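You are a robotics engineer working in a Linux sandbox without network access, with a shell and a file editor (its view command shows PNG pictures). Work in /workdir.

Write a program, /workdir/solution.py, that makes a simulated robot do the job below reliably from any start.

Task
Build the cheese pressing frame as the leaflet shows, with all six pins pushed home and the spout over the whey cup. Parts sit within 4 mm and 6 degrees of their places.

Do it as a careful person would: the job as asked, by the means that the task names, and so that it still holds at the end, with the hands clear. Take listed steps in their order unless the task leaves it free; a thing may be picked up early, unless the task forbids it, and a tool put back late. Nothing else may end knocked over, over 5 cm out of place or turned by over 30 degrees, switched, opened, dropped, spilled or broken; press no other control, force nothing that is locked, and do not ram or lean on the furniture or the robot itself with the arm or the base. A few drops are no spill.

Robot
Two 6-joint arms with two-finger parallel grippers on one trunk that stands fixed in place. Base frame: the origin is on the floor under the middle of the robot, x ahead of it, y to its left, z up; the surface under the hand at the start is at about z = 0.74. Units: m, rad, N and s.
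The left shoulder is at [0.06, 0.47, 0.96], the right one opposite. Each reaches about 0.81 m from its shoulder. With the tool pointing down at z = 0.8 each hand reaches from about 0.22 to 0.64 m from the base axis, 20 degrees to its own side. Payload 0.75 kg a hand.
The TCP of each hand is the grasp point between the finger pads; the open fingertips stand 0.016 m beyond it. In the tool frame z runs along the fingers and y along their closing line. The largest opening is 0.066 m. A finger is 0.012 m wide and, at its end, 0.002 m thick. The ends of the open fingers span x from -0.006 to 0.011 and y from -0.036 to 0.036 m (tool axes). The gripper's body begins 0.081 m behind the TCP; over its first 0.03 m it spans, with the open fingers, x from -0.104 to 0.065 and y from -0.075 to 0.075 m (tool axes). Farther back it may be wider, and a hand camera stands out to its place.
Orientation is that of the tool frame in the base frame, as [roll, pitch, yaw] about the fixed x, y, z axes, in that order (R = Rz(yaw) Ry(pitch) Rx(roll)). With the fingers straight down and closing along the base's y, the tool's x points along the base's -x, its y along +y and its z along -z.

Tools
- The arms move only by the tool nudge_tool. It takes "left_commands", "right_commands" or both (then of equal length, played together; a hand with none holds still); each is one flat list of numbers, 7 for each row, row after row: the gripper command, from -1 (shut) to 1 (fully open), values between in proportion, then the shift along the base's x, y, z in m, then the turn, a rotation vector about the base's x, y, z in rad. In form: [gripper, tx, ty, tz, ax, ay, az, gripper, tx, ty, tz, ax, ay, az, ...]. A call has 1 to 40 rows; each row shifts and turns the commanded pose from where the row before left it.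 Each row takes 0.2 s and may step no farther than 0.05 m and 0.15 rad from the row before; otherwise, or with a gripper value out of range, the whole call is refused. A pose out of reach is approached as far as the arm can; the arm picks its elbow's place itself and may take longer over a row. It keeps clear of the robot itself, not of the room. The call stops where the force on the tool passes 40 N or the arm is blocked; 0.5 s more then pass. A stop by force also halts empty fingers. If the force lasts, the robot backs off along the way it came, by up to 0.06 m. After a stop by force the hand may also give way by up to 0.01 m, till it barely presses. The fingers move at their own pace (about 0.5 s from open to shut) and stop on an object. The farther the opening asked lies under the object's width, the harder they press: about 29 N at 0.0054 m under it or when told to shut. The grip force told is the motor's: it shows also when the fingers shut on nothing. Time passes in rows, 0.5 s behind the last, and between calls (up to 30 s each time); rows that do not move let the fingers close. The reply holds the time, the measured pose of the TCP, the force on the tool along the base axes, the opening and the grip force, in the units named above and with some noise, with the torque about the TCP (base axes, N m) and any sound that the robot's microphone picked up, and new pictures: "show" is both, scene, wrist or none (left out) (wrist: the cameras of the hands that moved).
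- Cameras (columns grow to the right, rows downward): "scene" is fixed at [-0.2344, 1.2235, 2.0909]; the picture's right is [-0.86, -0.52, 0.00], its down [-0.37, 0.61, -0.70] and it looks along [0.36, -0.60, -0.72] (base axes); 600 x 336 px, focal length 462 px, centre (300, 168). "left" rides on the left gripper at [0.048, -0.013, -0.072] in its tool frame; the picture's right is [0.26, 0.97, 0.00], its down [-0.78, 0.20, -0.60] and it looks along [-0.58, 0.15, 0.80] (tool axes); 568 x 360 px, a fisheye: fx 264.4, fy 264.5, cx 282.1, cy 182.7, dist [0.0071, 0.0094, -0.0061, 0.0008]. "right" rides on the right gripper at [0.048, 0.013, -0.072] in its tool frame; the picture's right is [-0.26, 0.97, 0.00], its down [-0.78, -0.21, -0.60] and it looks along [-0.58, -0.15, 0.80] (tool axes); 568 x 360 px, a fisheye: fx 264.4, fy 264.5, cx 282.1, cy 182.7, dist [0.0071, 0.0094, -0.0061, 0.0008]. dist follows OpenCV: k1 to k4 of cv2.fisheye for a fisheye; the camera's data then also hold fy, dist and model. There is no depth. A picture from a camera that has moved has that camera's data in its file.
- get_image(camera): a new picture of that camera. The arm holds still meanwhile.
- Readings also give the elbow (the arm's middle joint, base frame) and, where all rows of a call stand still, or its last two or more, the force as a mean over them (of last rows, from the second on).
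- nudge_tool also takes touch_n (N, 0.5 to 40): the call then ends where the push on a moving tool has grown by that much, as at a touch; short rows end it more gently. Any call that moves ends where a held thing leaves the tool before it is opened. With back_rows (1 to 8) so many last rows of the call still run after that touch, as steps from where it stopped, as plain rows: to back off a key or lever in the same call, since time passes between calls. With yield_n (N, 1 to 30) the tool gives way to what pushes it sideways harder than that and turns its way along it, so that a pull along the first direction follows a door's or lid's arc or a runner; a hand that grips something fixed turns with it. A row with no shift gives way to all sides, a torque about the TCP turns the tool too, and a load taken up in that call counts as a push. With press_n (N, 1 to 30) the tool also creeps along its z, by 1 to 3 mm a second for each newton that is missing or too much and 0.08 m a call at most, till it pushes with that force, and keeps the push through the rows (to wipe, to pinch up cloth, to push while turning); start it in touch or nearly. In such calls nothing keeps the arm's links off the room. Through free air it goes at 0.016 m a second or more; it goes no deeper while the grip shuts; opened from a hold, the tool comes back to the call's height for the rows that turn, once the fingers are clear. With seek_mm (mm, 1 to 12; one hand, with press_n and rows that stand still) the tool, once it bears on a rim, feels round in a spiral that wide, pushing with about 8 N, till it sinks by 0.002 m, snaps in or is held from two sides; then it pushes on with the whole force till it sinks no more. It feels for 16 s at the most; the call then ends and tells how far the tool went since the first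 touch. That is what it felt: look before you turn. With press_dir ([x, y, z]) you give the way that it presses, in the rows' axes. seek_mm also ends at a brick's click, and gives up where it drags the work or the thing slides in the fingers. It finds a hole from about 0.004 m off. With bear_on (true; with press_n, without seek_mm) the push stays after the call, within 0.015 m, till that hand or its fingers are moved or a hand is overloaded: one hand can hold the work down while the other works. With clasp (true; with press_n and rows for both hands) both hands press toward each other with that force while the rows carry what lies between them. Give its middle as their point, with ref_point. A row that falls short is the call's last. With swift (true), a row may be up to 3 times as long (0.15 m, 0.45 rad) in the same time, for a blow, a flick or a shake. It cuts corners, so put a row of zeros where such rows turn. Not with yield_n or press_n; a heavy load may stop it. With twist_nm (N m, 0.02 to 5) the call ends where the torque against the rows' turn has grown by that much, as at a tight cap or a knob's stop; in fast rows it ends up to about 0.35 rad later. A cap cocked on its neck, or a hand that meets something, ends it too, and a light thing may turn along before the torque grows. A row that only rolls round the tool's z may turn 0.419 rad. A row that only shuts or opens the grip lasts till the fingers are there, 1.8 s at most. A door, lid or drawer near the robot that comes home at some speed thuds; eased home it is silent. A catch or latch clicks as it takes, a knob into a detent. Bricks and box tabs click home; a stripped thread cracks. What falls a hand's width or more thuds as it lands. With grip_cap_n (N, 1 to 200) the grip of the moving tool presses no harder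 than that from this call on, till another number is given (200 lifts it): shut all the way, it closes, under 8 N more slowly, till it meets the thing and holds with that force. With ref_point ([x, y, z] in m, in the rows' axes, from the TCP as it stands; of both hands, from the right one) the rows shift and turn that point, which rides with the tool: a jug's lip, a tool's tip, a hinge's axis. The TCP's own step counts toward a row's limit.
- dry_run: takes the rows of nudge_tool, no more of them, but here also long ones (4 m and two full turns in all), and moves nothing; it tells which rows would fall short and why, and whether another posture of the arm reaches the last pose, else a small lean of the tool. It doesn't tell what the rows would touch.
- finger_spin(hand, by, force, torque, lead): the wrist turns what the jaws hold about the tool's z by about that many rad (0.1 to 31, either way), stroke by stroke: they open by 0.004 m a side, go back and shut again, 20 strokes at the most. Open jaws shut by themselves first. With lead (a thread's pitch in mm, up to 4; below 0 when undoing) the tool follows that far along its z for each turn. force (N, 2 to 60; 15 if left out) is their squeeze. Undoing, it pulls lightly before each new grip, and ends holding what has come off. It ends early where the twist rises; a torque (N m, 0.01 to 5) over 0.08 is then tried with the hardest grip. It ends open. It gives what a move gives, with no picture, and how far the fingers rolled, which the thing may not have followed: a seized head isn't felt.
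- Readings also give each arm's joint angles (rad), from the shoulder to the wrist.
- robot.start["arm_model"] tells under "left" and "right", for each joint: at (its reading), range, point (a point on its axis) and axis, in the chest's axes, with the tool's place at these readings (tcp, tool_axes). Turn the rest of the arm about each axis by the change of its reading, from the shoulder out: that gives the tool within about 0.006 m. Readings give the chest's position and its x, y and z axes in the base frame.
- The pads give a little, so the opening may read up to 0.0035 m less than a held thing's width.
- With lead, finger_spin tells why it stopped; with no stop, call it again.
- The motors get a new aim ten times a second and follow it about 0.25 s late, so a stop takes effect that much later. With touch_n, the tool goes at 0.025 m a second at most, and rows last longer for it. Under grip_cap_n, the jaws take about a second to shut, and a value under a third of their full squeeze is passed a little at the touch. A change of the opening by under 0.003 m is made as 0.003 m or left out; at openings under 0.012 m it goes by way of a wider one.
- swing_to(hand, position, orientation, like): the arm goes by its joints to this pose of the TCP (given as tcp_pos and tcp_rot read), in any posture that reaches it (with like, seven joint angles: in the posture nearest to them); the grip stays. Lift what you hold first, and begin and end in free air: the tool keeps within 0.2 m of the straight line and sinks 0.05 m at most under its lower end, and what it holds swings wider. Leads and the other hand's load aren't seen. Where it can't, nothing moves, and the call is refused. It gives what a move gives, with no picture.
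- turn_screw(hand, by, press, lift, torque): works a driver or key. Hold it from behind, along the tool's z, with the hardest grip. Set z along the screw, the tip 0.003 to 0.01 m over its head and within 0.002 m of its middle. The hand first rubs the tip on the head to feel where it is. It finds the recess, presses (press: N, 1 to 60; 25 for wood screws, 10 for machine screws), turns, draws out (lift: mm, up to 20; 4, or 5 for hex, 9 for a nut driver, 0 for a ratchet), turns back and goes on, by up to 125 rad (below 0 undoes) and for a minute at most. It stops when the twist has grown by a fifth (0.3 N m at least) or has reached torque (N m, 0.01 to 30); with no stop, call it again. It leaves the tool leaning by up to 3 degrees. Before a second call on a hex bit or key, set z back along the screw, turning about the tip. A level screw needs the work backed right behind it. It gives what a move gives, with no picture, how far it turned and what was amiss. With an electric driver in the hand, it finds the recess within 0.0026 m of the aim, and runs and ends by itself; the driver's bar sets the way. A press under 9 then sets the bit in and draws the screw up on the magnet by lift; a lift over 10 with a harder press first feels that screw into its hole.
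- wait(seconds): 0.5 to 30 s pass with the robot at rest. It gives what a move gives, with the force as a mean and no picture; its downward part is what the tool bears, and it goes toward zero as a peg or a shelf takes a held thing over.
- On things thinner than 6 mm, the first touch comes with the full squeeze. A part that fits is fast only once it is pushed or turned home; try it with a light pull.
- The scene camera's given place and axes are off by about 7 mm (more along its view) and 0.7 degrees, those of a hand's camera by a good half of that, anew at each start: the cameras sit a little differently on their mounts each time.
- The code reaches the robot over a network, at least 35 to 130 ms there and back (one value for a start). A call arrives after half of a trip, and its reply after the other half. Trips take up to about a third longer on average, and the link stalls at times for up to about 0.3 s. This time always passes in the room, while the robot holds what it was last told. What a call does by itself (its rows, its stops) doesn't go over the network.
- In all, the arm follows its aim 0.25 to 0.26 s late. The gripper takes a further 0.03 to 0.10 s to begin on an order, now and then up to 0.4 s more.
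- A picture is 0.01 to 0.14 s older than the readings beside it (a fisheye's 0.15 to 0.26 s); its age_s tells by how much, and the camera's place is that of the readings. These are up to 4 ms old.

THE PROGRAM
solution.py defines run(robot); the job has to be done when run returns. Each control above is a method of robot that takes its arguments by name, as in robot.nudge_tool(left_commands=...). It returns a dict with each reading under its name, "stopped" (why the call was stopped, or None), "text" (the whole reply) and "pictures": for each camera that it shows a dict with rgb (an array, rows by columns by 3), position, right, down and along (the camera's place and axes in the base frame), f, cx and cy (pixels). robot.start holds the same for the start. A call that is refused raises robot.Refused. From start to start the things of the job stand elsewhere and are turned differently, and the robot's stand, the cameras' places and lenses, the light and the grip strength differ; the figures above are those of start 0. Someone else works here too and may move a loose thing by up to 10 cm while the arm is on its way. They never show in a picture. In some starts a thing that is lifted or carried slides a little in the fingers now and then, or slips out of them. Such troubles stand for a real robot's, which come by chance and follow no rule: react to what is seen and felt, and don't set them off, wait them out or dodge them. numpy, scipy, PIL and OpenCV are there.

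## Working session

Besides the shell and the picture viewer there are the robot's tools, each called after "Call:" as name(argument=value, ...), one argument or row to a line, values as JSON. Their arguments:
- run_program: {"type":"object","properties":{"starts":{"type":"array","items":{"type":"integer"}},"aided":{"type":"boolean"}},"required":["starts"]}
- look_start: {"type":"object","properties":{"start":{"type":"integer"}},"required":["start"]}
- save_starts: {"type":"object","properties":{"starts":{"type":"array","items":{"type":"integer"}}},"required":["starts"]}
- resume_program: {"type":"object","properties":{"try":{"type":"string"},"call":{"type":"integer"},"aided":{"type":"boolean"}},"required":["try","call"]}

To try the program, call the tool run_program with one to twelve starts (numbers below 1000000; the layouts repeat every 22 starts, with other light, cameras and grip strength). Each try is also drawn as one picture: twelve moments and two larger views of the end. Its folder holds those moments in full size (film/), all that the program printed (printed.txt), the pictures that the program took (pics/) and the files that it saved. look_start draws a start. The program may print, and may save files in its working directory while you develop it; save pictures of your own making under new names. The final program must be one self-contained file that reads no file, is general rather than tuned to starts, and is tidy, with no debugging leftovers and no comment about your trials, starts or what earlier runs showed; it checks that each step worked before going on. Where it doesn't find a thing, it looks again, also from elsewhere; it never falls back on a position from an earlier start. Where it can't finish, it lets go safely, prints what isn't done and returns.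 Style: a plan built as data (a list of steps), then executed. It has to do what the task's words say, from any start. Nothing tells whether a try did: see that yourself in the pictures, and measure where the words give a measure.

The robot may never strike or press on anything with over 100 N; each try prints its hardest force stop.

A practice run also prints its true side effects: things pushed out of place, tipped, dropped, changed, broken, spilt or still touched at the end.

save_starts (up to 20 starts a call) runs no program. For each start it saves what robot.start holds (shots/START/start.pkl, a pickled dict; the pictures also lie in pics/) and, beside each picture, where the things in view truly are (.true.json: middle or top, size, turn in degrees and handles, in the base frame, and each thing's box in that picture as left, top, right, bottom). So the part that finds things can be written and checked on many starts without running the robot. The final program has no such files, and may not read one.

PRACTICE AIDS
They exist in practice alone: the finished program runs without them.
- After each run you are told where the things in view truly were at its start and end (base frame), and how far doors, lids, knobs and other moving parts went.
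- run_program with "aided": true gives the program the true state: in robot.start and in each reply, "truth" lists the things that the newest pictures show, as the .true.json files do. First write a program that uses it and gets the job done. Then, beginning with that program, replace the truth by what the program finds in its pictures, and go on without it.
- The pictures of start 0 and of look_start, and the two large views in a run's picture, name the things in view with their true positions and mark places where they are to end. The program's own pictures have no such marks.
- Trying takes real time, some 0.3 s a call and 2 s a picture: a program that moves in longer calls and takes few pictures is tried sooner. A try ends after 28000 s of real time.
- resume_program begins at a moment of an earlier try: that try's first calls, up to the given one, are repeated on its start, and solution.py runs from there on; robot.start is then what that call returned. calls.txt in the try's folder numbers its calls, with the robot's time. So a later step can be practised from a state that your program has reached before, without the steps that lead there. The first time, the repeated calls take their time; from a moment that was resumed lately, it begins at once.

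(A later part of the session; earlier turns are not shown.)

```bash
cd /workdir; cat src/o_fitter.py
```

```text
# ---------------------------------------------------------------- handling parts

class Fitter(Lookout):
    """The skills that take a part, set it down and fit it."""

    SQUEEZE = {"cup": 14}

    def __init__(self, robot):
        super().__init__(robot)
        self.parts = {}     # what is in its place, by name

    def poses(self):
        """Where each part is, or will be once it is fitted."""
        poses = {name: self.belief.pose(thing) for name, thing in self.parts.items()}
        for step in PLAN:
            if step.name not in poses:
                poses[step.name] = seat_of(step, poses).pose
        return poses

    def seat(self, step, height=0.0, anchor=None):
        return seat_of(step, self.poses(), tuple(self.parts.values()), height, anchor)

    def sight(self, side, thing):
        """Looks at a loose thing, which has to be about where it was thought to be."""
        before = thing.pose
        self.belief.loosen(thing, spread([0.7 * MM, 0.7 * MM, 0.2 * MM], [0.2 * DEG, 0.2 * DEG, 1 * DEG]))
        shown = self.look(side).get(thing)
        moved = farthest(thing.shape, before, thing.pose)
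        if shown is False and not thing.fitted or moved > 8 * MM:
            thing.lost = shown is False and (thing.lost or moved < 2 * MM)
            raise Setback(f"the {thing.kind} is not where it was")
        return shown

    def holding(self, thing):
        gap = self.belief.limbs[thing.holder].gap
        return max(thing.grip.width - 4.5 * MM, 1 * MM) < gap < thing.grip.width + (7 if thing.grip.makeshift else 3) * MM

    def check_grip(self, thing):
        if not self.holding(thing):
            raise Setback(f"the jaws stand at {self.belief.limbs[thing.holder].gap / MM:.1f} mm on the {thing.kind}")

    def take(self, thing, pick):
        """Grips a part."""
        belief, hand, grip = self.belief, self.use(pick.side), pick.grip

        def grasp():
            return thing.pose @ pick.symmetry @ grip.tool

        hand.travel_to(backed(grasp(), BACK_OFF))
        roomy = Scene(belief, hand.side).room(hand.limb.joints + hand.limb.offsets, MAX_GAP)[1] > 3 * MM
        if roomy and hand.opening < MAX_GAP:
            hand.jaws(MAX_GAP)
        shown = self.sight(hand.side, thing)
        hand.jaws(pick.gap)
        hand.glide(backed(grasp(), 22 * MM))
        if not (self.sight(hand.side, thing) or shown or thing.fitted):
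            thing.lost = True
            raise Setback(f"the {thing.kind} does not show")
        hand.glide(backed(grasp(), 12 * MM))
        for goal in backed(grasp(), 5 * MM), grasp(), grasp():
            if np.linalg.norm(hand.miss(goal, carry(goal, grip.pad))) > (1.2 if grip.makeshift else 1.8) * MM:
                hand.steer(goal, carry(goal, grip.pad), goal[:3, 2])
        hand.jaws(0.0, grip_cap_n=self.SQUEEZE.get(thing.kind, 200))
        thing.pose, fitted = thing.pose @ pick.symmetry, thing.fitted
        belief.attach(thing, hand.side, grip)
        if not self.holding(thing):
            thing.fitted = fitted
            self.let_go(thing, KINDS[thing.kind].doubt(4 * MM), pick.gap)
            raise Setback(f"the jaws have not caught the {thing.kind}")

    def draw(self, thing, berth):
        """Draws a held part out of its berth."""
        hand = self.hands[thing.holder]
        hand.glide(shifted(hand.limb.tool(), (berth.depth + STAND_OFF) * berth.way))
        self.check_grip(thing)

    def watch(self, thing, slip=1.0, side=None):
        """Looks how a part sits in the fingers now, with the same hand unless a side is given."""
        tool = self.belief.limbs[thing.holder].tool()
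        back = leverage(carry(tool, thing.grip.pad), self.belief.pose(thing)[:3, 3])
        swinging = spread(0, (0, 0, 2.5 * DEG * (thing.kind == "dish")), self.belief.pose(thing)[:3, :3])
        sliding = back @ (spread(np.array([1, 0.15, 1]) * MM, np.array([0.3, 2, 0.3]) * DEG, tool[:3, :3]) + swinging) @ back.T
        self.belief.loosen(thing, slip ** 2 * sliding)
        return self.look(side or thing.holder, slacks={thing: 36 * sliding}).get(thing)

    def tool_for(self, thing, pose):
        return pose @ inverse(thing.pose)

    def bring(self, thing, berth):
        """Carries a held part to where it stands off from a berth."""
        hand = self.use(thing.holder)
        for _ in range(3):
            grip = replace(thing.grip, tool=inverse(thing.pose))
            hold = holds(Scene(self.belief, hand.side, alone=True), thing.kind, berth, [grip], False).get(grip)
            if hold is None:
                raise Setback(f"the {thing.kind} cannot be placed as it is held")
            before = thing.pose = thing.pose @ inverse(hold.symmetry)
            hand.travel_to(self.tool_for(thing, shifted(berth.pose, (berth.depth + STAND_OFF) * berth.way)))
            self.check_grip(thing)
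            self.watch(thing, 2.0)
            if farthest(thing.shape, before, thing.pose) < 6 * MM:
                return

    def let_go(self, thing, cov, opening=None):
        hand = self.hands[thing.holder]
        self.belief.detach(thing, cov)
        hand.jaws(opening or opening_for(thing.grip.width))
        hand.back_off(BACK_OFF)
        return hand

    def put(self, thing, spot):
        """Sets a held part down on the table."""
        hand = self.hands[thing.holder]
        self.bring(thing, spot)
        hand.glide(self.tool_for(thing, shifted(spot.pose, 8 * MM * EZ)))
        bodies = Body(thing.shape, self.belief.pose(thing)), self.belief.hand_bodies(hand.side)[0]
        lowest = min(carry(body.pose, body.shape.skeleton)[:, 2].min() for body in bodies)
        hand.push(shifted(hand.limb.tool(), (TABLE - lowest) * EZ), -0.7 * EZ)
        hand.relax()
        self.let_go(thing, KINDS[thing.kind].doubt(2 * MM) + spread(1 * MM, 1 * DEG))
        self.look(hand.side)

    def height(self, thing, step, mouth=None):
        """How far a part stands out from its seat: on the whole, or at one mouth."""
        seat, tips = self.seat(step), np.array([one.tip for one in step.mouths if mouth in (None, one)]) * MM
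        return ((carry(self.belief.pose(thing), tips) - carry(seat.pose, tips)) @ seat.way).mean()

    def line(self, thing, step, mouth, aside=np.zeros(3)):
        """For any height, the tool's pose that holds a part in line with a mouth, and where the part's tip is then."""
        def at(height):
            pose = shifted(self.seat(step, height, mouth).pose, aside)
            return self.tool_for(thing, pose), carry(pose, np.array(mouth.tip) * MM)

        return at

    def enter(self, thing, step, mouth):
        """Lines a part up with a mouth and starts it in. Where it meets the rim, it tries a little to each side, against its slip first."""
        hand, depth, way, gripped = self.hands[thing.holder], mouth.depth * MM, self.seat(step).way, thing.pose
        pin, lever = thing.kind == "pin", thing.kind == "lever"
        over, inside = depth + (4 if pin else 3) * MM, max(depth - (15 if pin else 8) * MM, -1 * MM)
        enough, outer, slip = min(inside + 4 * MM, (depth + inside) / 2), step.mouths[0].depth * MM, np.zeros(3)
        for attempt, (back, aside) in enumerate(((0, 0), (1, 0), (0, 1), (0, -1), (-1, 0), (0, 0)) * (1 + lever)):
            line = self.line(thing, step, mouth, (aside * np.cross(way, slip) - back * slip) * (2 if pin else 0.5 if lever else 0.9) * MM)
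            ready = line(over)[0]
            run_up = hand.run_up(ready, 12 * MM * way) if mouth is step.mouths[0] else min(10 * MM, (outer - over) / 4) * way
            hand.glide(shifted(ready, run_up), 4 * MM)
            self.watch(thing, 1.0 if attempt else 0.5)
            if step.helped:
                self.steady(self.parts["lever"])
            hand.close_in(*line(over), way, (0.45, 0.55, 1), (0.9 if pin else 0.65) * MM)
            if lever:       # it would turn in the jaws at a firm push
                hand.dip(line, way, enough - 1.5 * MM)
                self.watch(thing)
            elif hand.slide(line, way, inside, 4 if pin else 2.5, pin) > enough and attempt and depth > 10 * MM and not pin:
                hand.relax()
                hand.seek(-way, 8)
            height = self.height(thing, step, mouth)
            if height < enough:
                return
            if not attempt:
                slip = unit(-hand.miss(*line(height)) * (EX if lever else 1))
            hand.relax()
            self.unsettle()
            if abs(step_to(gripped, thing.pose)[4]) > 12 * DEG:
                break
        hand.glide(shifted(hand.limb.tool(), (outer + STAND_OFF - height) * way))
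        thing.grip = replace(thing.grip, makeshift=True)
        raise Setback(f"the {thing.kind} does not go in")

    def hold_up(self, lever):
        """Takes the tipped lever in the right hand and raises it, while the left hand's camera looks on."""
        planner, grips, raised = Planner(self.belief, lever), {"right": steadying_grips()}, replace(self.seat(RAISED), depth=-20 * MM)
        pick = cheapest(planner.serve(replace(raised, pose=lever.pose), True, grips), planner.serve(raised, False, grips))[1]
        if pick is None:
            raise Setback("the right hand cannot get at the lever")
        self.take(lever, pick)
        self.watch(lever)
        self.inspect("left", carry(raised.pose, [0, 0.05, 0.01]), 0.2, 20, axis=FRONT)
        self.steady(lever)

    def steady(self, lever):
        """Brings the hole of the lever that is held up in line with the post's, as the left hand's camera sees it."""
        hand, line = self.hands["right"], self.line(lever, RAISED, RAISED.mouths[-1])
        with contextlib.suppress(Setback):
            for slack in (1, 1, 1.2, 1.4, 1.7, 2.2):
                miss, droop = hand.miss(*line(0)), step_to(hand.limb.tool(), line(0)[0])[3]
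                if abs(miss[1]) < slack * MM and -1.3 * slack * MM < miss[2] < 3 * MM and droop > -2 * DEG:
                    return
                if abs(droop) > 1 * DEG:
                    hand.push(line(2 * MM)[0], -0.1 * EZ)
                hand.close_in(*line(-1 * MM), EX, (), 0.7 * MM)
                self.watch(lever, 1.0, "left")
        self.lower(lever, TIPPED)
        raise Setback("the lever does not line up with the post")

    def lower(self, lever, step):
        """Lets the lever down, and lets go of it. The step tells how it should lie then."""
        with contextlib.suppress(Setback):
            self.hands["right"].push(self.tool_for(lever, self.seat(step, 2 * MM).pose), -0.1 * EZ)
        self.release(lever, step)

    def unsettle(self):
        """The parts have some play in their seats, and may have shifted at a touch."""
        for part in self.parts.values():
            if part.kind != "base":
                sinking = 1.5 * MM if part.kind == "peg" or "weight" in part.kind else 0.1 * MM
                self.belief.loosen(part, spread([0.3 * MM, 0.3 * MM, sinking], 0.5 * DEG))

    def engaged(self, thing, step):
        """Whether a part is well inside its outer mouth."""
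        height, mouth = self.height(thing, step), step.mouths[0]
        tip, seat = np.mean([one.tip for one in step.mouths], 0) * MM, self.seat(step, height)
        aside = np.cross(carry(self.belief.pose(thing), tip) - carry(seat.pose, tip), seat.way)
        return -8 * MM < height < (mouth.depth - 6) * MM and mouth.depth > 10 and np.linalg.norm(aside) < 5 * MM

    def fit(self, thing, step):
        """Brings a held part into its seat, mouth by mouth."""
        hand, seat = self.hands[thing.holder], self.seat(step)
        if self.engaged(thing, step):
            thing.pose = thing.pose @ max(GRIPS[thing.kind][1], key=lambda turned: np.sum((self.belief.pose(thing) @ turned * seat.pose)[:3, :3]))
        else:
            self.bring(thing, seat)
        pin = thing.kind == "pin"
        for mouth, following in zip(step.mouths, step.mouths[1:] + (None,)):
            if self.height(thing, step, mouth) > mouth.depth * MM - 3 * MM:
                self.enter(thing, step, mouth)
            goal = (following.depth + 20 if following else 0.5 if pin else -1) * MM
            if self.height(thing, step) > goal + 2.5 * MM:
                hand.slide(self.line(thing, step, mouth), seat.way, goal, 7, pin, 1.2 * MM)

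    def release(self, thing, step):
        """Lets go of a part in its seat."""
        self.parts.pop(step.name, None)
        self.hands[thing.holder].relax()
        height = max(self.height(thing, step), 0) * (thing.kind == "pin")
        hand = self.let_go(thing, np.zeros((6, 6)))
        self.unsettle()
        thing.fitted = True
        self.finish(hand, thing, step, height)

    def finish(self, hand, thing, step, height, pokes=((1.2, 3), (2.2, 5), (3, 8))):
        """Makes sure that a part is in its seat. A pin that stands out by more than a limit (mm) is poked with the force beside it."""
        sure = self.review(hand, thing, step, height)
        for limit, force in pokes:
            if thing.kind == "pin" and self.engaged(thing, step) and (not sure or self.height(thing, step) > limit * MM):
                self.review(self.poke(thing, step, force), thing, step, 1 * MM)
                sure = True
        if self.flaw(thing, step) > 1:
            raise Setback(f"the {thing.kind} is not in its place")
        self.parts[step.name] = thing

    def poke(self, thing, step, force):
        """Pushes a pin home by its knob, with the fingers shut."""
        seat, out = self.seat(step), max(self.height(thing, step), 0)
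        end = carry(seat.pose, KNOB_END)
        side, home = prod(self.belief, thing, end, seat, out + 14 * MM)
        if side is None:
            raise Setback("no fingertip can get at the pin")
        hand = self.use(side)

        def line(height):
            return shifted(home, height * seat.way), end + height * seat.way

        hand.jaws(0.0)
        hand.travel_to(line(out + 14 * MM)[0])
        self.look(side)
        hand.close_in(*line(out + 4 * MM), seat.way, (0.6, 1), 1.5 * MM)
        for push in np.linspace(1, force, 4):
            hand.push(line(out - 1 * MM)[0], -push * seat.way)
            out = max(-hand.miss(*line(0)) @ seat.way, -3 * MM)
        hand.relax()
        hand.steer(*line(10 * MM), seat.way)
        hand.back_off(40 * MM)
        hand.jaws(0.5 * MAX_GAP)
        self.unsettle()
        return hand

    def flaw(self, thing, step):
        """How far a part is from its seat, as a share of what will do. If it seems too deep, its mate lies lower than was thought."""
        deep = np.clip(self.height(thing, step), -5 * MM, 0) * (len(step.mouths) == 1)
        seat, centre = self.seat(step, deep).pose @ (SAG if thing.kind == "pin" else np.eye(4)), thing.shape.ball[0]
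        angle = turn_of(thing.pose[:3, :3] @ seat[:3, :3].T)
        if len(GRIPS[thing.kind][1]) > 2:
            angle = np.cross(angle, seat[:3, 0 if thing.kind == "pin" else 2])
        shift = np.linalg.norm(carry(thing.pose, centre) - carry(seat, centre))
        return max(shift / (3.5 * MM), np.linalg.norm(angle) / ((7 if thing.kind == "pin" else 4) * DEG))

    def outlook(self, hand, thing):
        """The side, the direction and the leeway (degrees) of the view that best shows whether a part is in its seat."""
        if thing.kind == "lever":
            return self.nearer(thing.pose[:3, 3] + 0.1 * EY), FRONT, 20
        if thing.kind == "pin":
            return hand.side, unit(EZ - 0.7 * hand.limb.chain.sign * EY), 18
        return hand.side, EZ, 25 if thing.kind == "dish" else 55

    def review(self, hand, thing, step, height):
        """Looks at a part that should stand out from its seat by about a height. If it is not there, it is searched for."""
        seat, tried, (pin, dish, lever) = self.seat(step, height), [], (thing.kind == kind for kind in ("pin", "dish", "lever"))
        pose = seat.pose @ (SAG if pin else np.eye(4))
        axes, target = np.column_stack([*across(seat.way), seat.way]), carry(pose, SPOUT if dish else thing.shape.ball[0])
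        doubt = spread(np.array([0.6, 0.6, 2]) * MM, np.array([1.5, 1.5, 6 if dish else 1.5]) * DEG, axes)
        self.belief.tie(thing, self.parts[step.mouths[0].mate], pose, doubt + lever * spread((0, 2 * MM, 0), (5 * DEG, 0, 0)))
        slack, anew = spread(np.array([2, 2, 8]) * MM, 4 * DEG, axes), pin or dish or lever
        shown = None if anew else self.look(hand.side, slacks={thing: slack}).get(thing)
        for count in range(2 + anew):
            if not shown or not pin and 1 < self.flaw(thing, step) < 2:
                side, axis, within = self.outlook(hand, thing)
                seen = self.inspect(side, target, 0.15 + thing.shape.ball[1], within, tried, axis, slacks={thing: (1 + count) * slack})
                if not shown and seen.get(thing) is not None:
                    shown = seen[thing]
        if shown is False:
            thing.lost = True
            self.find(thing.kind)
            if not thing.lost:
                raise Setback(f"the {thing.kind} has dropped out of its place")
            thing.lost = False
            print(f"{step.name}: it does not show clearly in its place, and lies nowhere else")
        return shown
```

```bash
cd /workdir; cat src/p_workshop.py src/n_lookout.py
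```

```text
# ---------------------------------------------------------------- working through the plan

class Workshop(Fitter):
    """Chooses the next move toward the plan's first open step, and sorts out what goes wrong on the way."""

    TRIES = 16

    def open_steps(self):
        return [step for step in PLAN if step.name not in self.parts]

    def loose(self):
        return [thing for thing in self.belief.things if not (thing.lost or thing.kind in FIXED or thing in self.parts.values())]

    def neighbours(self, bodies, within):
        """The loose things near some bodies, the nearest first."""
        gaps = {thing: min(body.shape.distance(carry(inverse(body.pose) @ thing.pose, part_skin(thing.kind))).min() for body in bodies)
                for thing in self.loose() if not thing.holder}
        return sorted((thing for thing in gaps if gaps[thing] < within), key=gaps.get)

    def berth_of(self, thing):
        """Where a loose thing is: in the open, or some way into a seat."""
        pose = self.belief.pose(thing)
        for step in self.open_steps():
            if step.kind == thing.kind and self.engaged(thing, step):
                return replace(self.seat(step), pose=pose, depth=step.mouths[0].depth * MM - self.height(thing, step))
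        return Berth(pose)

    def fittings(self, planner, step):
        """The holds that can fit a step's part."""
        return {side: served for side, served in planner.fittings(self.seat(way_in(step))).items() if side == "left" or not step.helped}

    def plan(self, step, without=(), ghosts=()):
        """The best move that brings a part nearer to the step's seat."""
        things = [thing for thing in self.loose() if thing.kind == step.kind and thing not in without]
        things = [thing for thing in things if thing.holder] or [thing for thing in things if self.engaged(thing, step)] or things
        planners = [Planner(self.belief, thing, without, ghosts, self.berth_of(thing)) for thing in things]
        if not planners:
            return NO_MOVE
        fittings = self.fittings(planners[0], step)
        move = min((planner.direct(fittings) for planner in planners), key=cost_of)
        if move.cost > RELAY_COST + 0.8 and not planners[0].berth.mates and any(fittings.values()):
            planner = min(planners, key=Planner.ease)
            move = min(move, planner.relay(fittings), key=cost_of)
            if move.pick is None:
                move = planner.pass_on(easiest(fittings).side)
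        return move

    def clearing(self, thing, without=(), shunned=()):
        """A move that takes a loose thing away from the frame and from some other bodies."""
        centres = [self.parts["base"].pose[:3, 3]] + [carry(body.pose, body.shape.ball[0]) for body in shunned]

        def dislike(places):
            return sum(4 * np.clip(1 - np.linalg.norm((places - centre)[:, :2], axis=1) / 0.24, 0, 1) for centre in centres)

        planner = Planner(self.belief, thing, without, berth=self.berth_of(thing))
        fittings = self.fittings(planner, next(step for step in self.open_steps() if step.kind == thing.kind))
        move = planner.relay(fittings, dislike) if any(fittings.values()) else NO_MOVE
        return move if move.pick else planner.relay(None, dislike)

    def unblocked(self, plan, bodies):
        """The move that a plan gives or, where that is poor, one that clears away a neighbour of these bodies first."""
        move = plan(())
        if move.cost < POOR or any(thing.holder for thing in self.loose()):
            return move
        near = self.neighbours(bodies, 0.07)[:5]
        for without in [(thing,) for thing in near] + [near] * (len(near) > 1):
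            freed = plan(without).cost + len(without) - 1
            for blocker in without:
                if freed + RELAY_COST < move.cost:
                    clearing = self.clearing(blocker, shunned=bodies)
                    move = min(move, replace(clearing, cost=clearing.cost + freed), key=cost_of)
        return move

    def rescue(self, step):
        """A move that saves a loose thing from being shut in by the step's part, if one would be."""
        ghost = Body(SHAPES[step.kind], self.seat(step).pose)
        for thing in self.neighbours([Body(ghost.shape, frame([*ghost.pose[:2, 3], TABLE], ghost.pose[:3, :3]))], 0.13):
            if thing.kind != step.kind:
                later = Planner(self.belief, thing, ghosts=[(side, ghost) for side in SIDES]).ease()
                if later > POOR - RELAY_COST and Planner(self.belief, thing).ease() < later - 1:
                    move = self.clearing(thing)
                    if move.pick:
                        return move
        return None

    def next_move(self, step):
        """The next move toward a step. Before the lever is held up, its hole is cleared and a pin laid ready for the left hand."""
        move, ghosts = None if any(map(self.belief.held, SIDES)) else self.rescue(step), []
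        if move:
            return move
        if step.helped and not self.parts["lever"].holder:
            for thing in self.loose():
                if thing.kind == step.kind and not thing.holder and self.engaged(thing, step):
                    return self.clearing(thing)
            ghosts = [("left", Body(SHAPES["steadying hand"], self.seat(LEVEL).pose))]
        bodies = [Body(thing.shape, thing.pose) for thing in self.loose() if thing.kind == step.kind and not thing.holder]
        return self.unblocked(lambda without: self.plan(step, without, ghosts), bodies + [Body(SHAPES[step.kind], self.seat(step).pose)])

    def advance(self, step):
        """Makes one move toward a step."""
        belief = self.belief
        carried = next((thing for thing in self.loose() if thing.holder), None)
        if not carried:
            for kind in sorted({thing.kind for thing in belief.things if thing.lost}):
                self.find(kind, False)
        if not any(map(belief.held, SIDES)) and all(thing.kind != step.kind for thing in self.loose()):
            self.find(step.kind)
        move = self.next_move(step) if not carried or carried.kind == step.kind else NO_MOVE
        if carried and not move.pick:
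            move = self.clearing(carried)
        lever = self.parts["lever"] if step.helped else None
        if not move.pick:
            if lever and lever.holder:
                self.lower(lever, TIPPED)
            raise Setback(f"there is no way to bring the {step.kind}")
        if lever and not lever.holder and not move.spot:
            return self.hold_up(lever)
        thing, lying = move.thing, not move.thing.holder
        if lying:
            self.take(thing, move.pick)
        berth = self.berth_of(thing)
        if (move.spot or not self.engaged(thing, step)) and (lying or berth.mates):
            self.draw(thing, berth)
        if lying:
            self.watch(thing)
        if move.spot:
            return self.put(thing, move.spot)
        self.fit(thing, way_in(step))
        self.release(thing, step)
        if lever:
            self.test_pivot(lever, step)

    def test_pivot(self, lever, step):
        """Lets go of the lever, which stays level only if the pin has gone through it. If it has not, the step is open again."""
        try:
            self.lower(lever, LEVEL)
        except Setback:
            del self.parts[step.name]
            if self.engaged(lever, TIPPED):
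                self.parts["lever"] = lever
            raise

    def recover(self):
        """Takes stock of what the hands hold. What has shifted in the fingers will be set down and taken anew."""
        for side, hand in self.hands.items():
            thing = self.belief.held(side)
            if thing:
                thing.pose = thing.pose @ max(GRIPS[thing.kind][1], key=lambda turned: np.trace((thing.pose @ turned @ thing.grip.tool)[:3, :3]))
                hand.jaws(0.0)
                if hand.limb.gap < 1 * MM:
                    self.belief.detach(thing, spread(0.05, 1.0))
                    thing.lost = True
                    self.parts = {name: part for name, part in self.parts.items() if part is not thing}
                elif not self.holding(thing):
                    thing.grip = replace(thing.grip, width=hand.limb.gap + 1 * MM, makeshift=True)

    def work(self):
        """Carries out the open steps in their order."""
        tries = collections.Counter()
        while self.open_steps():
            step = self.open_steps()[0]
            tries[step.name] += 1
            if tries[step.name] > self.TRIES:
                raise Hopeless(f"the {step.name} could not be fitted")
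            try:
                self.advance(step)
            except Setback as setback:
                print(f"{step.name}: {setback}")
                self.recover()

    def recheck(self):
        """Looks at each pin once more, from the top down, since work higher up may shake a pin out a little."""
        for step in PLAN[::-1]:
            if step.kind == "pin":
                thing = self.parts[step.name]
                try:
                    self.finish(self.hands[self.nearer(thing.pose[:3, 3])], thing, step, 1 * MM, ((1.6, 4), (2.5, 7), (3.3, 10)))
                except Setback as setback:
                    print(f"{step.name}, at the last check: {setback}")

    def prepare(self):
        self.survey()
        self.parts["base"] = self.belief.of_kind("base")[0]

    def withdraw(self):
        """Sets down what the hands still hold, and takes them clear of the work."""
        for side, hand in self.hands.items():
            with contextlib.suppress(Setback):
                thing = self.belief.held(side)
                if thing:
                    move = Planner(self.belief, thing).relay() if thing not in self.parts.values() else NO_MOVE
                    if move.spot:
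                        self.put(thing, move.spot)
                    else:
                        self.let_go(thing, np.zeros((6, 6)))
                hand.park()


def run(robot):
    shop = Workshop(robot)
    try:
        shop.prepare()
        shop.work()
        shop.recheck()
    except Hopeless as trouble:
        print(f"Stopped, since {trouble}. Not done: {', '.join(step.name for step in shop.open_steps())}.")
    shop.withdraw()


# ---------------------------------------------------------------- looking round

class Hopeless(Exception):
    """The job cannot be finished."""


class Lookout:
    """Takes pictures and keeps the belief up with them."""

    BASE_GUESSES = [(0.42, 0.1), (0.42, -0.03), (0.42, 0.22), (0.54, 0.1), (0.33, 0.1), (0.5, -0.15), (0.5, 0.3)]
    SWEEP = {"left": [(0.6, 0.17), (0.64, 0.42), (0.48, 0.56), (0.3, 0.52), (0.4, 0.34), (0.27, 0.17)],
             "right": [(0.58, -0.1), (0.66, -0.33), (0.52, -0.48), (0.3, -0.46), (0.42, -0.27), (0.28, -0.13)]}

    def __init__(self, robot):
        self.robot, self.belief = robot, Belief(robot.start)
        self.hands = {side: Hand(robot, self.belief, side) for side in SIDES}

    def use(self, side):
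        """This hand, with the other one out of its way unless that holds something."""
        if not self.belief.held(other_side(side)):
            self.hands[other_side(side)].park()
        return self.hands[side]

    def look(self, side, lax=False, slacks=None, doubted=None):
        """Takes a picture, and returns for each known thing whether it showed (None if it was out of sight).

        A doubted thing has to compete anew with the missing ones for its place.
        """
        belief, limb = self.belief, self.belief.limbs[side]
        shot = Shot(belief, side, self.robot.get_image(camera=side)["pictures"][side])
        if limb.anchors < 3 and limb.gap > 0.9 * MAX_GAP:
            shot.calibrate()
        if limb.anchors < 2:
            bases = belief.of_kind("base")
            shot.discover(["base"], 0.5)
            limb.anchors += bool(shot.track(bases[0]) if bases else belief.of_kind("base"))
            if limb.anchors < 2:
                return {}
        limb.anchors += 1
        seen = shot.track_all(slacks or {})
        for thing, shown in seen.items():
            sure = thing.fitted or thing.holder or thing.kind == "base" or thing.kind in FIXED and thing.sightings > 2
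            if shown is False and not sure and shot.well_placed(thing.pose, thing.shape):
                thing.lost = True
        shot.map_table()
        if doubted:
            doubted.lost = True
        shot.discover(KINDS, *((0.58, 0.7) if lax else ()))
        if doubted and doubted.lost:
            doubted.lost = belief.occupied(doubted.kind, doubted.pose)
        belief.lay_pins()
        return seen

    def inspect(self, side, target, distance, within, tried=None, axis=EZ, **options):
        """Looks at a point, from a new direction if eyes that were tried are listed. Returns what look() does, if it can."""
        hand = self.use(side)
        for joints in viewpoints(self.belief, side, target, distance, within, tried or (), axis):
            try:
                hand.travel(joints)
            except Setback:
                continue
            if hand.opening < MAX_GAP and not self.belief.held(side):
                hand.jaws(MAX_GAP)
            if tried is not None:
                tried.append(self.belief.camera(side)[:3, 3])
            return self.look(side, **options)
        return {}

    def nearer(self, point):
        """The side whose arm is free and nearer to a point."""
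        return min(SIDES, key=lambda side: np.linalg.norm(self.belief.limbs[side].chain.shoulder - point) + bool(self.belief.held(side)))

    def survey(self):
        """Ties each arm to the base plate, and sweeps the table with it."""
        belief = self.belief
        for side in SIDES:
            tried = []
            for guess in self.BASE_GUESSES:
                bases = belief.of_kind("base")
                self.inspect(side, carry(bases[0].pose, [-0.02, 0, 0.02]) if bases else np.array([*guess, TABLE]), 0.36, 25, tried)
                if belief.limbs[side].anchors >= 2:
                    break
            else:
                raise Hopeless("the base plate is not to be seen")
            for place in self.SWEEP[side]:
                self.inspect(side, np.array([*place, TABLE]), 0.34, 22)
        for _ in range(2):
            belief.table.outline(belief.known())
            self.follow_hints()
            self.confirm()
            for kind in KINDS:
                self.find(kind)
        belief.table.outline(belief.known())
        for pin in belief.of_kind("pin"):
            self.gauge(pin)

    def gauge(self, pin):
        """Looks from both sides at a pin that leans on something, since its height is hard to tell from above."""
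        if abs(pin.pose[2, 0]) > 0.07 or pin.pose[2, 3] > TABLE + 10 * MM:
            self.belief.loosen(pin, KINDS["pin"].doubt(4 * MM))
            for sign in (1, -1):
                self.inspect(self.nearer(pin.pose[:3, 3]), pin.pose[:3, 3], 0.17, 20, axis=unit(sign * pin.pose[:3, 1] + 1.2 * EZ))

    def study(self, shape, pose, tried=None, **options):
        """Looks at a shape from above, with the nearer hand."""
        centre = carry(pose, shape.ball[0])
        return self.inspect(self.nearer(centre), centre, 0.2 + shape.ball[1], 25, tried, **options)

    def confirm(self):
        """Looks again at each thing that has seldom shown, and gives it up if it does not show now."""
        for thing in self.belief.things:
            if thing.sightings < 3 and not thing.lost:
                thing.lost = not self.study(thing.shape, thing.pose).get(thing)

    def follow_hints(self, lax=False):
        """Looks closer at what earlier pictures seemed to show of the missing things."""
        belief, tried = self.belief, []
        for _ in range(10):
            belief.hints = [hint for hint in belief.hints if belief.missing(hint.kind.name) and not belief.occupied(hint.kind.name, hint.pose)]
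            if not belief.hints:
                return
            hint = max(belief.hints, key=lambda hint: hint.merit)
            belief.hints.remove(hint)
            self.study(hint.kind.shape, hint.pose, tried, lax=lax)

    def find(self, kind, everywhere=True):
        """Searches for the missing things of a kind: round where they were, among their look-alikes, and all over the table."""
        belief, tried = self.belief, []
        places = [(thing.pose[:2, 3] + shift, None) for shift in ((0, 0), (0.07, 0), (-0.07, 0), (0, 0.08), (0, -0.08))
                  for thing in belief.things if thing.kind == kind and thing.lost]
        for _ in range(2 * everywhere):
            places += [(carry(thing.pose, thing.shape.ball[0])[:2], thing) for thing in belief.known() if self.may_be(thing, kind)]
            places += [(place + belief.rng.uniform(-0.06, 0.06, 2), None) for side in SIDES for place in self.SWEEP[side]]
        for count, (place, doubted) in enumerate(places):
            if not belief.missing(kind):
                break
            target, lax = np.array([*place, TABLE]), count > 13 and not doubted
            self.inspect(self.nearer(target), target, 0.3, 22, tried, lax=lax, doubted=doubted)
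            self.follow_hints(lax)

    @staticmethod
    def may_be(thing, kind):
        """Whether a loose thing looks enough like another kind to have been taken for the wrong one."""
        return KINDS[thing.kind].colour == KINDS[kind].colour and not (thing.kind in (kind, *FIXED) or thing.fitted or thing.holder)
```

```bash
cd /workdir; cat src/l_motion.py src/m_plan.py src/f_arm.py
```

```text
# ---------------------------------------------------------------- moving a hand

class Setback(Exception):
    """Something has not gone as planned. The belief tells where things stand, and the step is planned anew."""


class Hand:
    """Moves one arm to true poses. A joint stands still while its aim is within a band round it, which the rows make up for."""

    STIFFNESS = np.array([50, 240, 220, 55, 40, 10])
    PLAY = np.array([2.6, 5.0, 7.8, 2.2, 3.2, 2.3]) * 1e-3
    PLAY_BY_REACH = np.array([0, 21, 3, 0, 0, 0]) * 1e-3
    SAG_BY_REACH = np.array([0, 37, 28, 46, 16, 0]) * 1e-3
    RUN_UP = np.array([5, 14, 12]) * 1e-3

    def __init__(self, robot, belief, side):
        self.robot, self.belief, self.side, self.limb = robot, belief, side, belief.limbs[side]
        self.bias, self.play, self.ways, self.opening, self.parked = np.zeros(6), self.PLAY, np.zeros(6), MAX_GAP, False
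        self.aim, self.vague = self.band(self.limb.joints)[0], False

    def band(self, joints):
        """The middle and the half width of the aims at which the joints stay where they are."""
        reach = self.limb.chain.jacobian(joints)[2]
        return joints + self.bias + self.SAG_BY_REACH * reach, self.play + self.PLAY_BY_REACH * np.abs(reach)

    def call(self, rows, **options):
        """Sends rows of steps, and takes in the readings."""
        order = 2 * self.opening / MAX_GAP - 1
        commands = [float(value) for row in rows for value in (order, *row)]
        reply = self.robot.nudge_tool(**{self.side + "_commands": commands}, **options)
        self.belief.read(reply)
        self.parked = False
        if reply["stopped"]:
            self.aim, self.bias = self.limb.joints.copy(), np.zeros(6)
        return reply

    def drive(self, rows, ways=None):
        """Runs rows to their end. Told which way each joint was driven through free air, it checks where they have got to."""
        rows, start, before = rows + [np.zeros(6)], self.limb.joints, self.ways
        self.ways = np.zeros(6)
        for first in range(0, len(rows), 40):
            stopped = self.call(rows[first:first + 40])["stopped"]
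            if stopped:
                raise Setback(f"the {self.side} arm was stopped: {stopped}")
        if ways is not None:
            self.settle(ways, before, self.limb.joints - start)

    def settle(self, ways, before, change):
        """Finds the bands anew. What stays the same from place to place is an error of the aim itself."""
        middle, play = self.band(self.limb.joints)
        slack, far, self.vague = self.aim - middle, min(np.abs(change).max() / 0.6 + self.vague, 1), False
        error = slack - np.where(ways == 0, np.clip(slack, -play, play), ways * play)
        if np.linalg.norm(self.limb.chain.jacobian(self.limb.joints)[:3] @ error) > (9 + 30 * far) * MM:
            self.relax()
            self.aim = self.band(self.limb.joints)[0]
            raise Setback(f"the {self.side} arm was held up")
        self.ways = np.where(ways * change > 1e-3, ways, 0)
        widening = 0.06 * (self.ways * before < 0) * (far < 0.17) * np.clip(error * ways, -self.PLAY, self.PLAY)
        bias = self.bias + error - widening * ways
        self.bias, self.play = np.clip(bias * (1 - 0.45 * far), -0.035, 0.035), self.play + widening
        self.aim = self.aim + self.bias - bias

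    def rows_to(self, aim):
        step = step_to(self.limb.chain.pose(self.aim), self.limb.chain.pose(aim))
        count = int(max(np.linalg.norm(step[:3]) / 0.048, np.linalg.norm(step[3:]) / 0.145)) + 1
        self.aim = aim
        return [step / count] * count

    def follow(self, path):
        """Runs through rows of joint readings."""
        at, rows, ways = self.limb.joints, [], np.zeros(6)
        for joints in path:
            change = np.where(np.abs(joints - at) > 0.4e-3, joints - at, 0)
            at, ways = at + change, np.where(change == 0, ways, np.sign(change))
            middle, play = self.band(at)
            rows += self.rows_to(middle + ways * play)
        self.drive(rows, ways)

    def relax(self):
        """Stops pushing."""
        self.drive(self.rows_to(self.band(self.limb.joints)[0]))

    def travel(self, goal, exact=False):
        """Goes to true joint angles by a free route. To be exact, it takes stock shortly before the end."""
        limb, scene = self.limb, Scene(self.belief, self.side)
        corners = scene.route(goal, limb.gap)
        if corners is None and np.minimum(*scene.room(limb.joints + limb.offsets, limb.gap, scene.load())) < 8 * MM:
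            self.escape()
            corners = scene.route(goal, limb.gap)
        if corners is None:
            raise Setback(f"the {self.side} arm has no free route")
        path = []
        for start, end in zip(corners, corners[1:]):
            span = np.linalg.norm((end - start) * (0.55, 0.55, 0.45, 0.2, 0.25, 0.2))
            shares = np.linspace(0, 1, int(span / 0.026) + 3)[1:, None]
            shares = 0.5 * shares + 0.25 * (1 - np.cos(np.pi * shares))
            path += [*(start + shares * (end - start)), end]
        path = np.array(path) - limb.offsets
        for leg in np.split(path, [-6] if len(path) > 14 and exact else []):
            self.follow(leg)

    def travel_to(self, tool):
        self.travel(self.limb.chain.solve(tool)[0], True)

    def check_reach(self, joints):
        if not np.isfinite(self.limb.chain.strain(joints, 0.016)).all():
            raise Setback(f"the {self.side} arm cannot reach")

    def glide(self, goal, stride=6 * MM):
        """Goes straight to a true pose."""
        limb, start = self.limb, self.limb.tool()
        step = step_to(start, goal)
        count = int(max(np.linalg.norm(step[:3]), 0.2 * np.linalg.norm(step[3:])) / stride) + 1
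        path = limb.chain.solve(np.array([nudged(start, step * share) for share in np.arange(count + 1) / count]))
        path = limb.joints + path[1:] - path[0]
        self.check_reach(path[count // 2:])
        self.follow([limb.joints + np.clip(path[0] - limb.joints, -0.5e-3, 0.5e-3), *path])

    def escape(self):
        """Gets out of a tight place."""
        goal = Scene(self.belief, self.side).way_out(self.limb.gap)
        if goal is None:
            raise Setback(f"the {self.side} hand has no way out")
        self.glide(goal)

    def back_off(self, distance):
        """Draws the hand back along its fingers if it can, and else by another way."""
        try:
            self.glide(backed(self.limb.tool(), distance))
        except Setback:
            self.escape()

    def run_up(self, goal, natural):
        """A shift much like the natural one, from which each large joint has some way to go to the goal, and one way only."""
        chain = self.limb.chain
        start, end = chain.solve(np.array([shifted(goal, natural), goal]))
        leads = np.array(list(itertools.product(*[[lead] if abs(lead) > least else [least, -least]
                                                  for lead, least in zip(start - end, self.RUN_UP)], [0], [0], [0])))
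        shifts = chain.links(end + leads)[2] - chain.links(end)[2]
        return shifts[np.argmin(np.linalg.norm(shifts - natural, axis=1) - 0.9 * shifts @ unit(natural))]

    def steer(self, goal, point, way, free=True):
        """Brings a point of the hand to where it is at a goal pose, finely across the way. A plain shift does this best."""
        limb, tool = self.limb, self.limb.tool()
        tolerance = spread(np.array([0.3, 0.3, 0.9]) * MM, 2 * DEG, np.column_stack([*across(way), way]))
        scale = np.linalg.cholesky(np.linalg.inv(tolerance)).T @ leverage(tool[:3, 3], point)
        miss, effects = scale @ step_to(tool, goal), scale @ limb.chain.jacobian(limb.joints + limb.offsets)
        middle, play = self.band(limb.joints)
        rates, slack = np.linalg.inv(limb.chain.jacobian(self.aim))[:, :3], self.aim - middle
        shift = self.miss(goal, point)
        for wide in np.array([5, 2, 0.7, 0.25]) * MM:
            shifts = np.vstack([shift, self.belief.rng.normal(shift, wide, (400, 3))])
            slacks = slack + shifts @ rates.T
            kept = np.clip(slacks, -play, play)
            doubts = 0.12 * np.abs(kept - np.clip(slack, -play, play)) * np.linalg.norm(effects, axis=0)
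            best = np.argmin(((miss - (slacks - kept) @ effects.T) ** 2 + doubts ** 2).sum(1))
            shift, change = shifts[best], (slacks - kept)[best]
        self.aim = limb.chain.near(shifted(limb.chain.pose(self.aim), shift), self.aim)
        count = int(np.linalg.norm(shift) / (4.5 * MM)) + 1
        self.drive([np.append(shift / count, np.zeros(3))] * count, np.sign(change) * (np.abs(change) > 0.7e-3) if free else None)

    def miss(self, goal, point):
        """The shift that a point of the hand still has to make."""
        return point - carry(self.limb.tool() @ inverse(goal), point)

    def close_in(self, goal, point, way, shares, tolerance):
        """Steers to a goal pose by shares of what is left, and on until it is met closely enough across the way."""
        for share in shares:
            rest = (share - 1) * self.miss(goal, point)
            self.steer(shifted(goal, rest), point + rest, way)
        for slack in (1, 1.15, 1.4, 1.8):
            miss = self.miss(goal, point)
            if np.linalg.norm(np.cross(miss, way)) < slack * tolerance and abs(miss @ way) < 2.5 * MM:
                return
            self.steer(goal, point, way)

    def push(self, goal, force):
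        """Heads for a true pose in touch with something. Each joint is aimed beyond it by as much as the force will bend it."""
        limb = self.limb
        start, end, beyond = limb.chain.solve(np.array([limb.tool(), goal, shifted(goal, force * MM)]))
        self.check_reach(limb.joints + end - start)
        ways = np.clip((beyond - start) / 1e-3, -1, 1)
        here, there = (middle + ways * play for middle, play in map(self.band, (limb.joints, limb.joints + end - start)))
        taking_up = self.rows_to(np.where(ways * (here - self.aim) > 0, here, self.aim))
        lean = force @ limb.chain.jacobian(end)[:3] / self.STIFFNESS
        self.drive(taking_up + [row / 2 for row in self.rows_to(there + lean) * 2])

    def slide(self, line, way, goal, most, level, wiggle=0.0):
        """Pushes down a line to a height, as hard as that takes, up to the most. Returns the height reached.

        The line gives the tool's pose and its leading point for a height. The arm is softer on a level line, so the stages
        are shorter there. Where it sticks on the way, the hand tries a wiggle to each side.
        """
        give = ((way @ self.limb.chain.jacobian(self.limb.joints)[:3]) ** 2 / self.STIFFNESS).sum()
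        asides = [sign * wiggle * axis for axis in across(way) for sign in (1, -1)]
        height, force, easy, aside, untried = -self.miss(*line(0)) @ way, 0.4, True, np.zeros(3), 4
        for _ in range(36):
            stage = height - np.clip((height + 1 * MM) * easy, 1.5 * MM, (8 if level else 16) * MM)
            stage = goal if stage < goal + 2 * MM * easy else stage
            if stage < 0:
                force = max(force, min(most, 3 if level else 1.5))
            self.push(shifted(line(stage)[0], aside), -force * way)
            before, height = height, -self.miss(*line(0)) @ way
            stuck = height > before - 0.7 * MM
            easy, untried = not stuck and height < stage + 2.5 * MM, untried if stuck else 4
            if stage == goal and height < goal + 2.5 * MM:
                break
            if stuck and wiggle and untried and force > 0.4 * most and height > 4.5 * MM:
                asides, aside, untried = asides[1:] + asides[:1], asides[0], untried - 1
            elif stuck and force >= most:
                break
            else:
                force = np.clip(1.6 * force + 1 if stuck else force + (height - stage) / give, 0.4, most)
        return height

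    def dip(self, line, way, goal):
        """Feels its way down a line to a height, and stops at the first sign of being held up."""
        height = stage = -self.miss(*line(0)) @ way
        while height > goal and height < stage + 3.5 * MM:
            stage -= 2.5 * MM
            self.steer(*line(stage), way, False)
            height = -self.miss(*line(0)) @ way

    def seek(self, direction, force):
        """Feels round for an opening, and pushes into it."""
        reply = self.call([np.zeros(6)] * 3, press_n=force, seek_mm=4, press_dir=[float(value) for value in direction])
        if not reply["stopped"]:
            chain, (middle, play) = self.limb.chain, self.band(self.limb.joints)
            effects = direction @ chain.jacobian(self.limb.joints)[:3]
            depth = np.abs(effects) @ play + force * effects ** 2 @ (1 / self.STIFFNESS)
            self.aim, self.vague = chain.near(shifted(chain.pose(middle), depth * direction), self.aim), True

    def jaws(self, opening, **options):
        self.opening = opening
        self.call([np.zeros(6)] * 3, **options)

    def park(self):
        if not self.parked:
            self.travel(self.limb.chain.solve(frame([0.28, -0.5 * self.limb.chain.sign, 1.02], DOWN))[0])
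            self.parked = True


# ---------------------------------------------------------------- the leaflet's steps

@dataclass
class Mouth:
    """An opening of a mate and the point of the part that goes into it, each in its own frame, and how deep (all in mm)."""
    mate: str
    at: tuple
    tip: tuple
    depth: float


@dataclass
class Step:
    """Fits a kind of part, from then on known by its name, into one or two mouths (the outer one first).

    During a helped step the right hand holds the lever up.
    """
    name: str
    kind: str
    mouths: tuple
    way: tuple = (0, 0, 1)
    helped: bool = False


def seat_step(kind, *mouths):
    return Step(kind, kind, mouths)


def pin_step(name, *holes, helped=False):
    """Each hole is given by its part and its place on that part's near face."""
    return Step(name, "pin", tuple(Mouth(mate, at, (40, 0, 0), 40 - at[0] + holes[0][1][0]) for mate, at in holes), (-1, 0, 0), helped)


FOOT = (0, 0, 0)
PLAN = [
    seat_step("short post", Mouth("base", (0, -85, 56), FOOT, 36)),
    seat_step("tall post", Mouth("base", (0, 85, 56), FOOT, 36)),
    pin_step("right socket pin", ("base", (-16.5, -85, 42))),
    pin_step("left socket pin", ("base", (-16.5, 85, 42))),
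    seat_step("cup", Mouth("base", (-96.7, 0, 9), FOOT, 6)),
    seat_step("dish", Mouth("base", (0, 0, 26), FOOT, 6)),
    seat_step("mould", Mouth("dish", (0, 0, 8.2), FOOT, 4.2)),
    seat_step("follower", Mouth("mould", (0, 0, 59.9), FOOT, 18)),
    seat_step("guide bar", Mouth("tall post", (0, 0, 194.6), (0, 85, 0.2), 79.8), Mouth("short post", (0, 0, 154.8), (0, -85, 0.2), 40)),
    pin_step("right bar pin", ("short post", (-10.6, 0, 142.2))),
    pin_step("left bar pin", ("tall post", (-10.6, 0, 142.2))),
    seat_step("plunger", Mouth("guide bar", (0, 0, 17.6), FOOT, 56.3)),
    seat_step("lever", Mouth("plunger", (0, -9.7, 118.8), (0, -9.7, 0), 25.5), Mouth("tall post", (0, -10.6, 194.6), (0, 74.4, 0), 10.5)),
    pin_step("pivot pin", ("tall post", (-10.6, 0, 180.6)), helped=True),
    pin_step("plunger pin", ("plunger", (-9.7, 0, 104)), ("lever", (-5.4, 0, 10.8))),
    seat_step("peg", Mouth("lever", (0, -150.2, 20.6), FOOT, 15.2)),
    seat_step("large weight", Mouth("peg", (0, 0, 80.5), FOOT, 61.5)),
    seat_step("middling weight", Mouth("peg", (0, 0, 80.5), FOOT, 45.5)),
    seat_step("small weight", Mouth("peg", (0, 0, 80.5), FOOT, 29.5)),
]

# Without a pin the lever lies tipped. It comes in steeper still, one fork after the other, and is pressed down, turning in the jaws.
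# For its pin it is raised till it bears on the tall post alone.
TIPPED = next(step for step in PLAN if step.name == "lever")
STEEP = seat_step("lever", *(replace(mouth, depth=depth) for mouth, depth in zip(TIPPED.mouths, (37, 17.3))))
RAISED, LEVEL = (seat_step("lever", Mouth("plunger", (0, 0, 118.8), (0, 0, 10.8), depth), Mouth("tall post", (0, 0, 194.6), (0, 85, 10.8), 14))
                 for depth in (9.6, 14))


def way_in(step):
    return STEEP if step is TIPPED else step


def seat_of(step, poses, mates=(), height=0.0, anchor=None):
    """The berth of a step's part, given the poses of the parts before it by name.

    With a height it is that far out of its seat, and with an anchor exactly in line with that mouth.
    """
    rotation = poses[step.mouths[0].mate if len(step.mouths) == 1 else "base"][:3, :3]
    way, ends = np.array(step.way, float), []
    for mouth in step.mouths:
        inside = mouth.depth * MM - height
        ends.append(carry(poses[mouth.mate], np.array(mouth.at) * MM - way * max(inside, 0)) + rotation @ way * max(-inside, 0))
    ends, tips = np.array(ends), np.array([mouth.tip for mouth in step.mouths]) * MM
    if (tips != tips[0]).any():
        rotation = turn(np.cross(unit(rotation @ (tips[1] - tips[0])), unit(ends[1] - ends[0]))) @ rotation
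    origins = ends - tips @ rotation.T
    origin = origins[[anchor is None or mouth.tip == anchor.tip for mouth in step.mouths]].mean(0)
    return Berth(frame(origin, rotation), rotation @ way, step.mouths[0].depth * MM, mates)


# ---------------------------------------------------------------- the arms

class Chain:
    """Kinematics of one arm."""

    LOW = np.array([-1.9, -1.2, 0.44, -2.9, 0.13, -2.93])
    HIGH = np.array([1.9, 1.212, 2.85, 2.9, 2.12, 2.93])
    EASE = np.array([0.3, 0.16, 0.49, 0.4, 0.54, 0.25])
    UPPER, FORE, HAND = np.array([0.0595, 0, 0.3]), 0.3, 0.1998
    CRANK = np.arctan2(UPPER[0], UPPER[2])

    def __init__(self, side, chest):
        self.sign = 1 if side == "right" else -1
        self.shoulder = np.array([0.06, -0.47 * self.sign, 0]) + chest

    def links(self, joints):
        """Tool poses, elbows and wrists for rows of joint angles."""
        q = np.atleast_2d(joints)
        upper = rz(self.sign * q[:, 0]) @ ry(q[:, 1])
        fore = upper @ ry(q[:, 2])
        elbow = self.shoulder + upper @ self.UPPER
        wrist = elbow + fore[:, :, 2] * self.FORE
        poses = np.tile(np.eye(4), (len(q), 1, 1))
        poses[:, :3, :3] = fore @ rz(self.sign * q[:, 3]) @ ry(q[:, 4]) @ rz(self.sign * q[:, 5])
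        poses[:, :3, 3] = wrist + poses[:, :3, 2] * self.HAND
        return poses, elbow, wrist

    def pose(self, joints):
        return self.links(joints)[0][0]

    def jacobian(self, joints):
        poses = self.links(joints + np.vstack([np.zeros(6), 1e-6 * np.eye(6)]))[0]
        return np.array([step_to(poses[0], pose) for pose in poses[1:]]).T / 1e-6

    def solve(self, poses):
        """Joint angles for tool poses, with the elbow up and the wrist bent forward. Out of reach, the arm is straight."""
        poses = np.reshape(poses, (-1, 4, 4))
        wrist = poses[:, :3, 3] - poses[:, :3, 2] * self.HAND - self.shoulder
        span, upper = np.linalg.norm(wrist, axis=1), np.linalg.norm(self.UPPER)
        bend = np.arccos(np.clip((span ** 2 - upper ** 2 - self.FORE ** 2) / (2 * upper * self.FORE), -1, 1))
        swing = np.arctan2(wrist[:, 1], wrist[:, 0])
        lean = (np.arctan2(np.hypot(wrist[:, 0], wrist[:, 1]), wrist[:, 2])
                - np.arctan2(self.FORE * np.sin(bend), upper + self.FORE * np.cos(bend)))
        m = (rz(swing) @ ry(lean + bend)).transpose(0, 2, 1) @ poses[:, :3, :3]
        return np.column_stack([self.sign * swing, lean - self.CRANK, bend + self.CRANK,
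                                self.sign * np.arctan2(m[:, 1, 2], m[:, 0, 2]), np.arccos(np.clip(m[:, 2, 2], -1, 1)),
                                self.sign * np.arctan2(m[:, 2, 1], -m[:, 2, 0])])

    def strain(self, joints, margin=0.0):
        """A cost that grows toward the joints' limits, a straight elbow and a straight wrist; infinite beyond them."""
        room = np.minimum(joints - self.LOW, self.HIGH - joints) + margin * self.EASE / self.EASE[1]
        return np.where((room > 0).all(-1), (np.clip(1 - room / self.EASE, 0, 1) ** 2).sum(-1), np.inf)

    def near(self, pose, joints):
        """The joint angles for a pose that is close to that of the given ones."""
        scale = np.array([1, 1, 1, 0.15, 0.15, 0.15])
        for _ in range(4):
            jacobian, miss = self.jacobian(joints) * scale[:, None], step_to(self.pose(joints), pose) * scale
            joints = joints + np.linalg.solve(jacobian.T @ jacobian + 1e-4 * np.eye(6), jacobian.T @ miss)
        return joints
```

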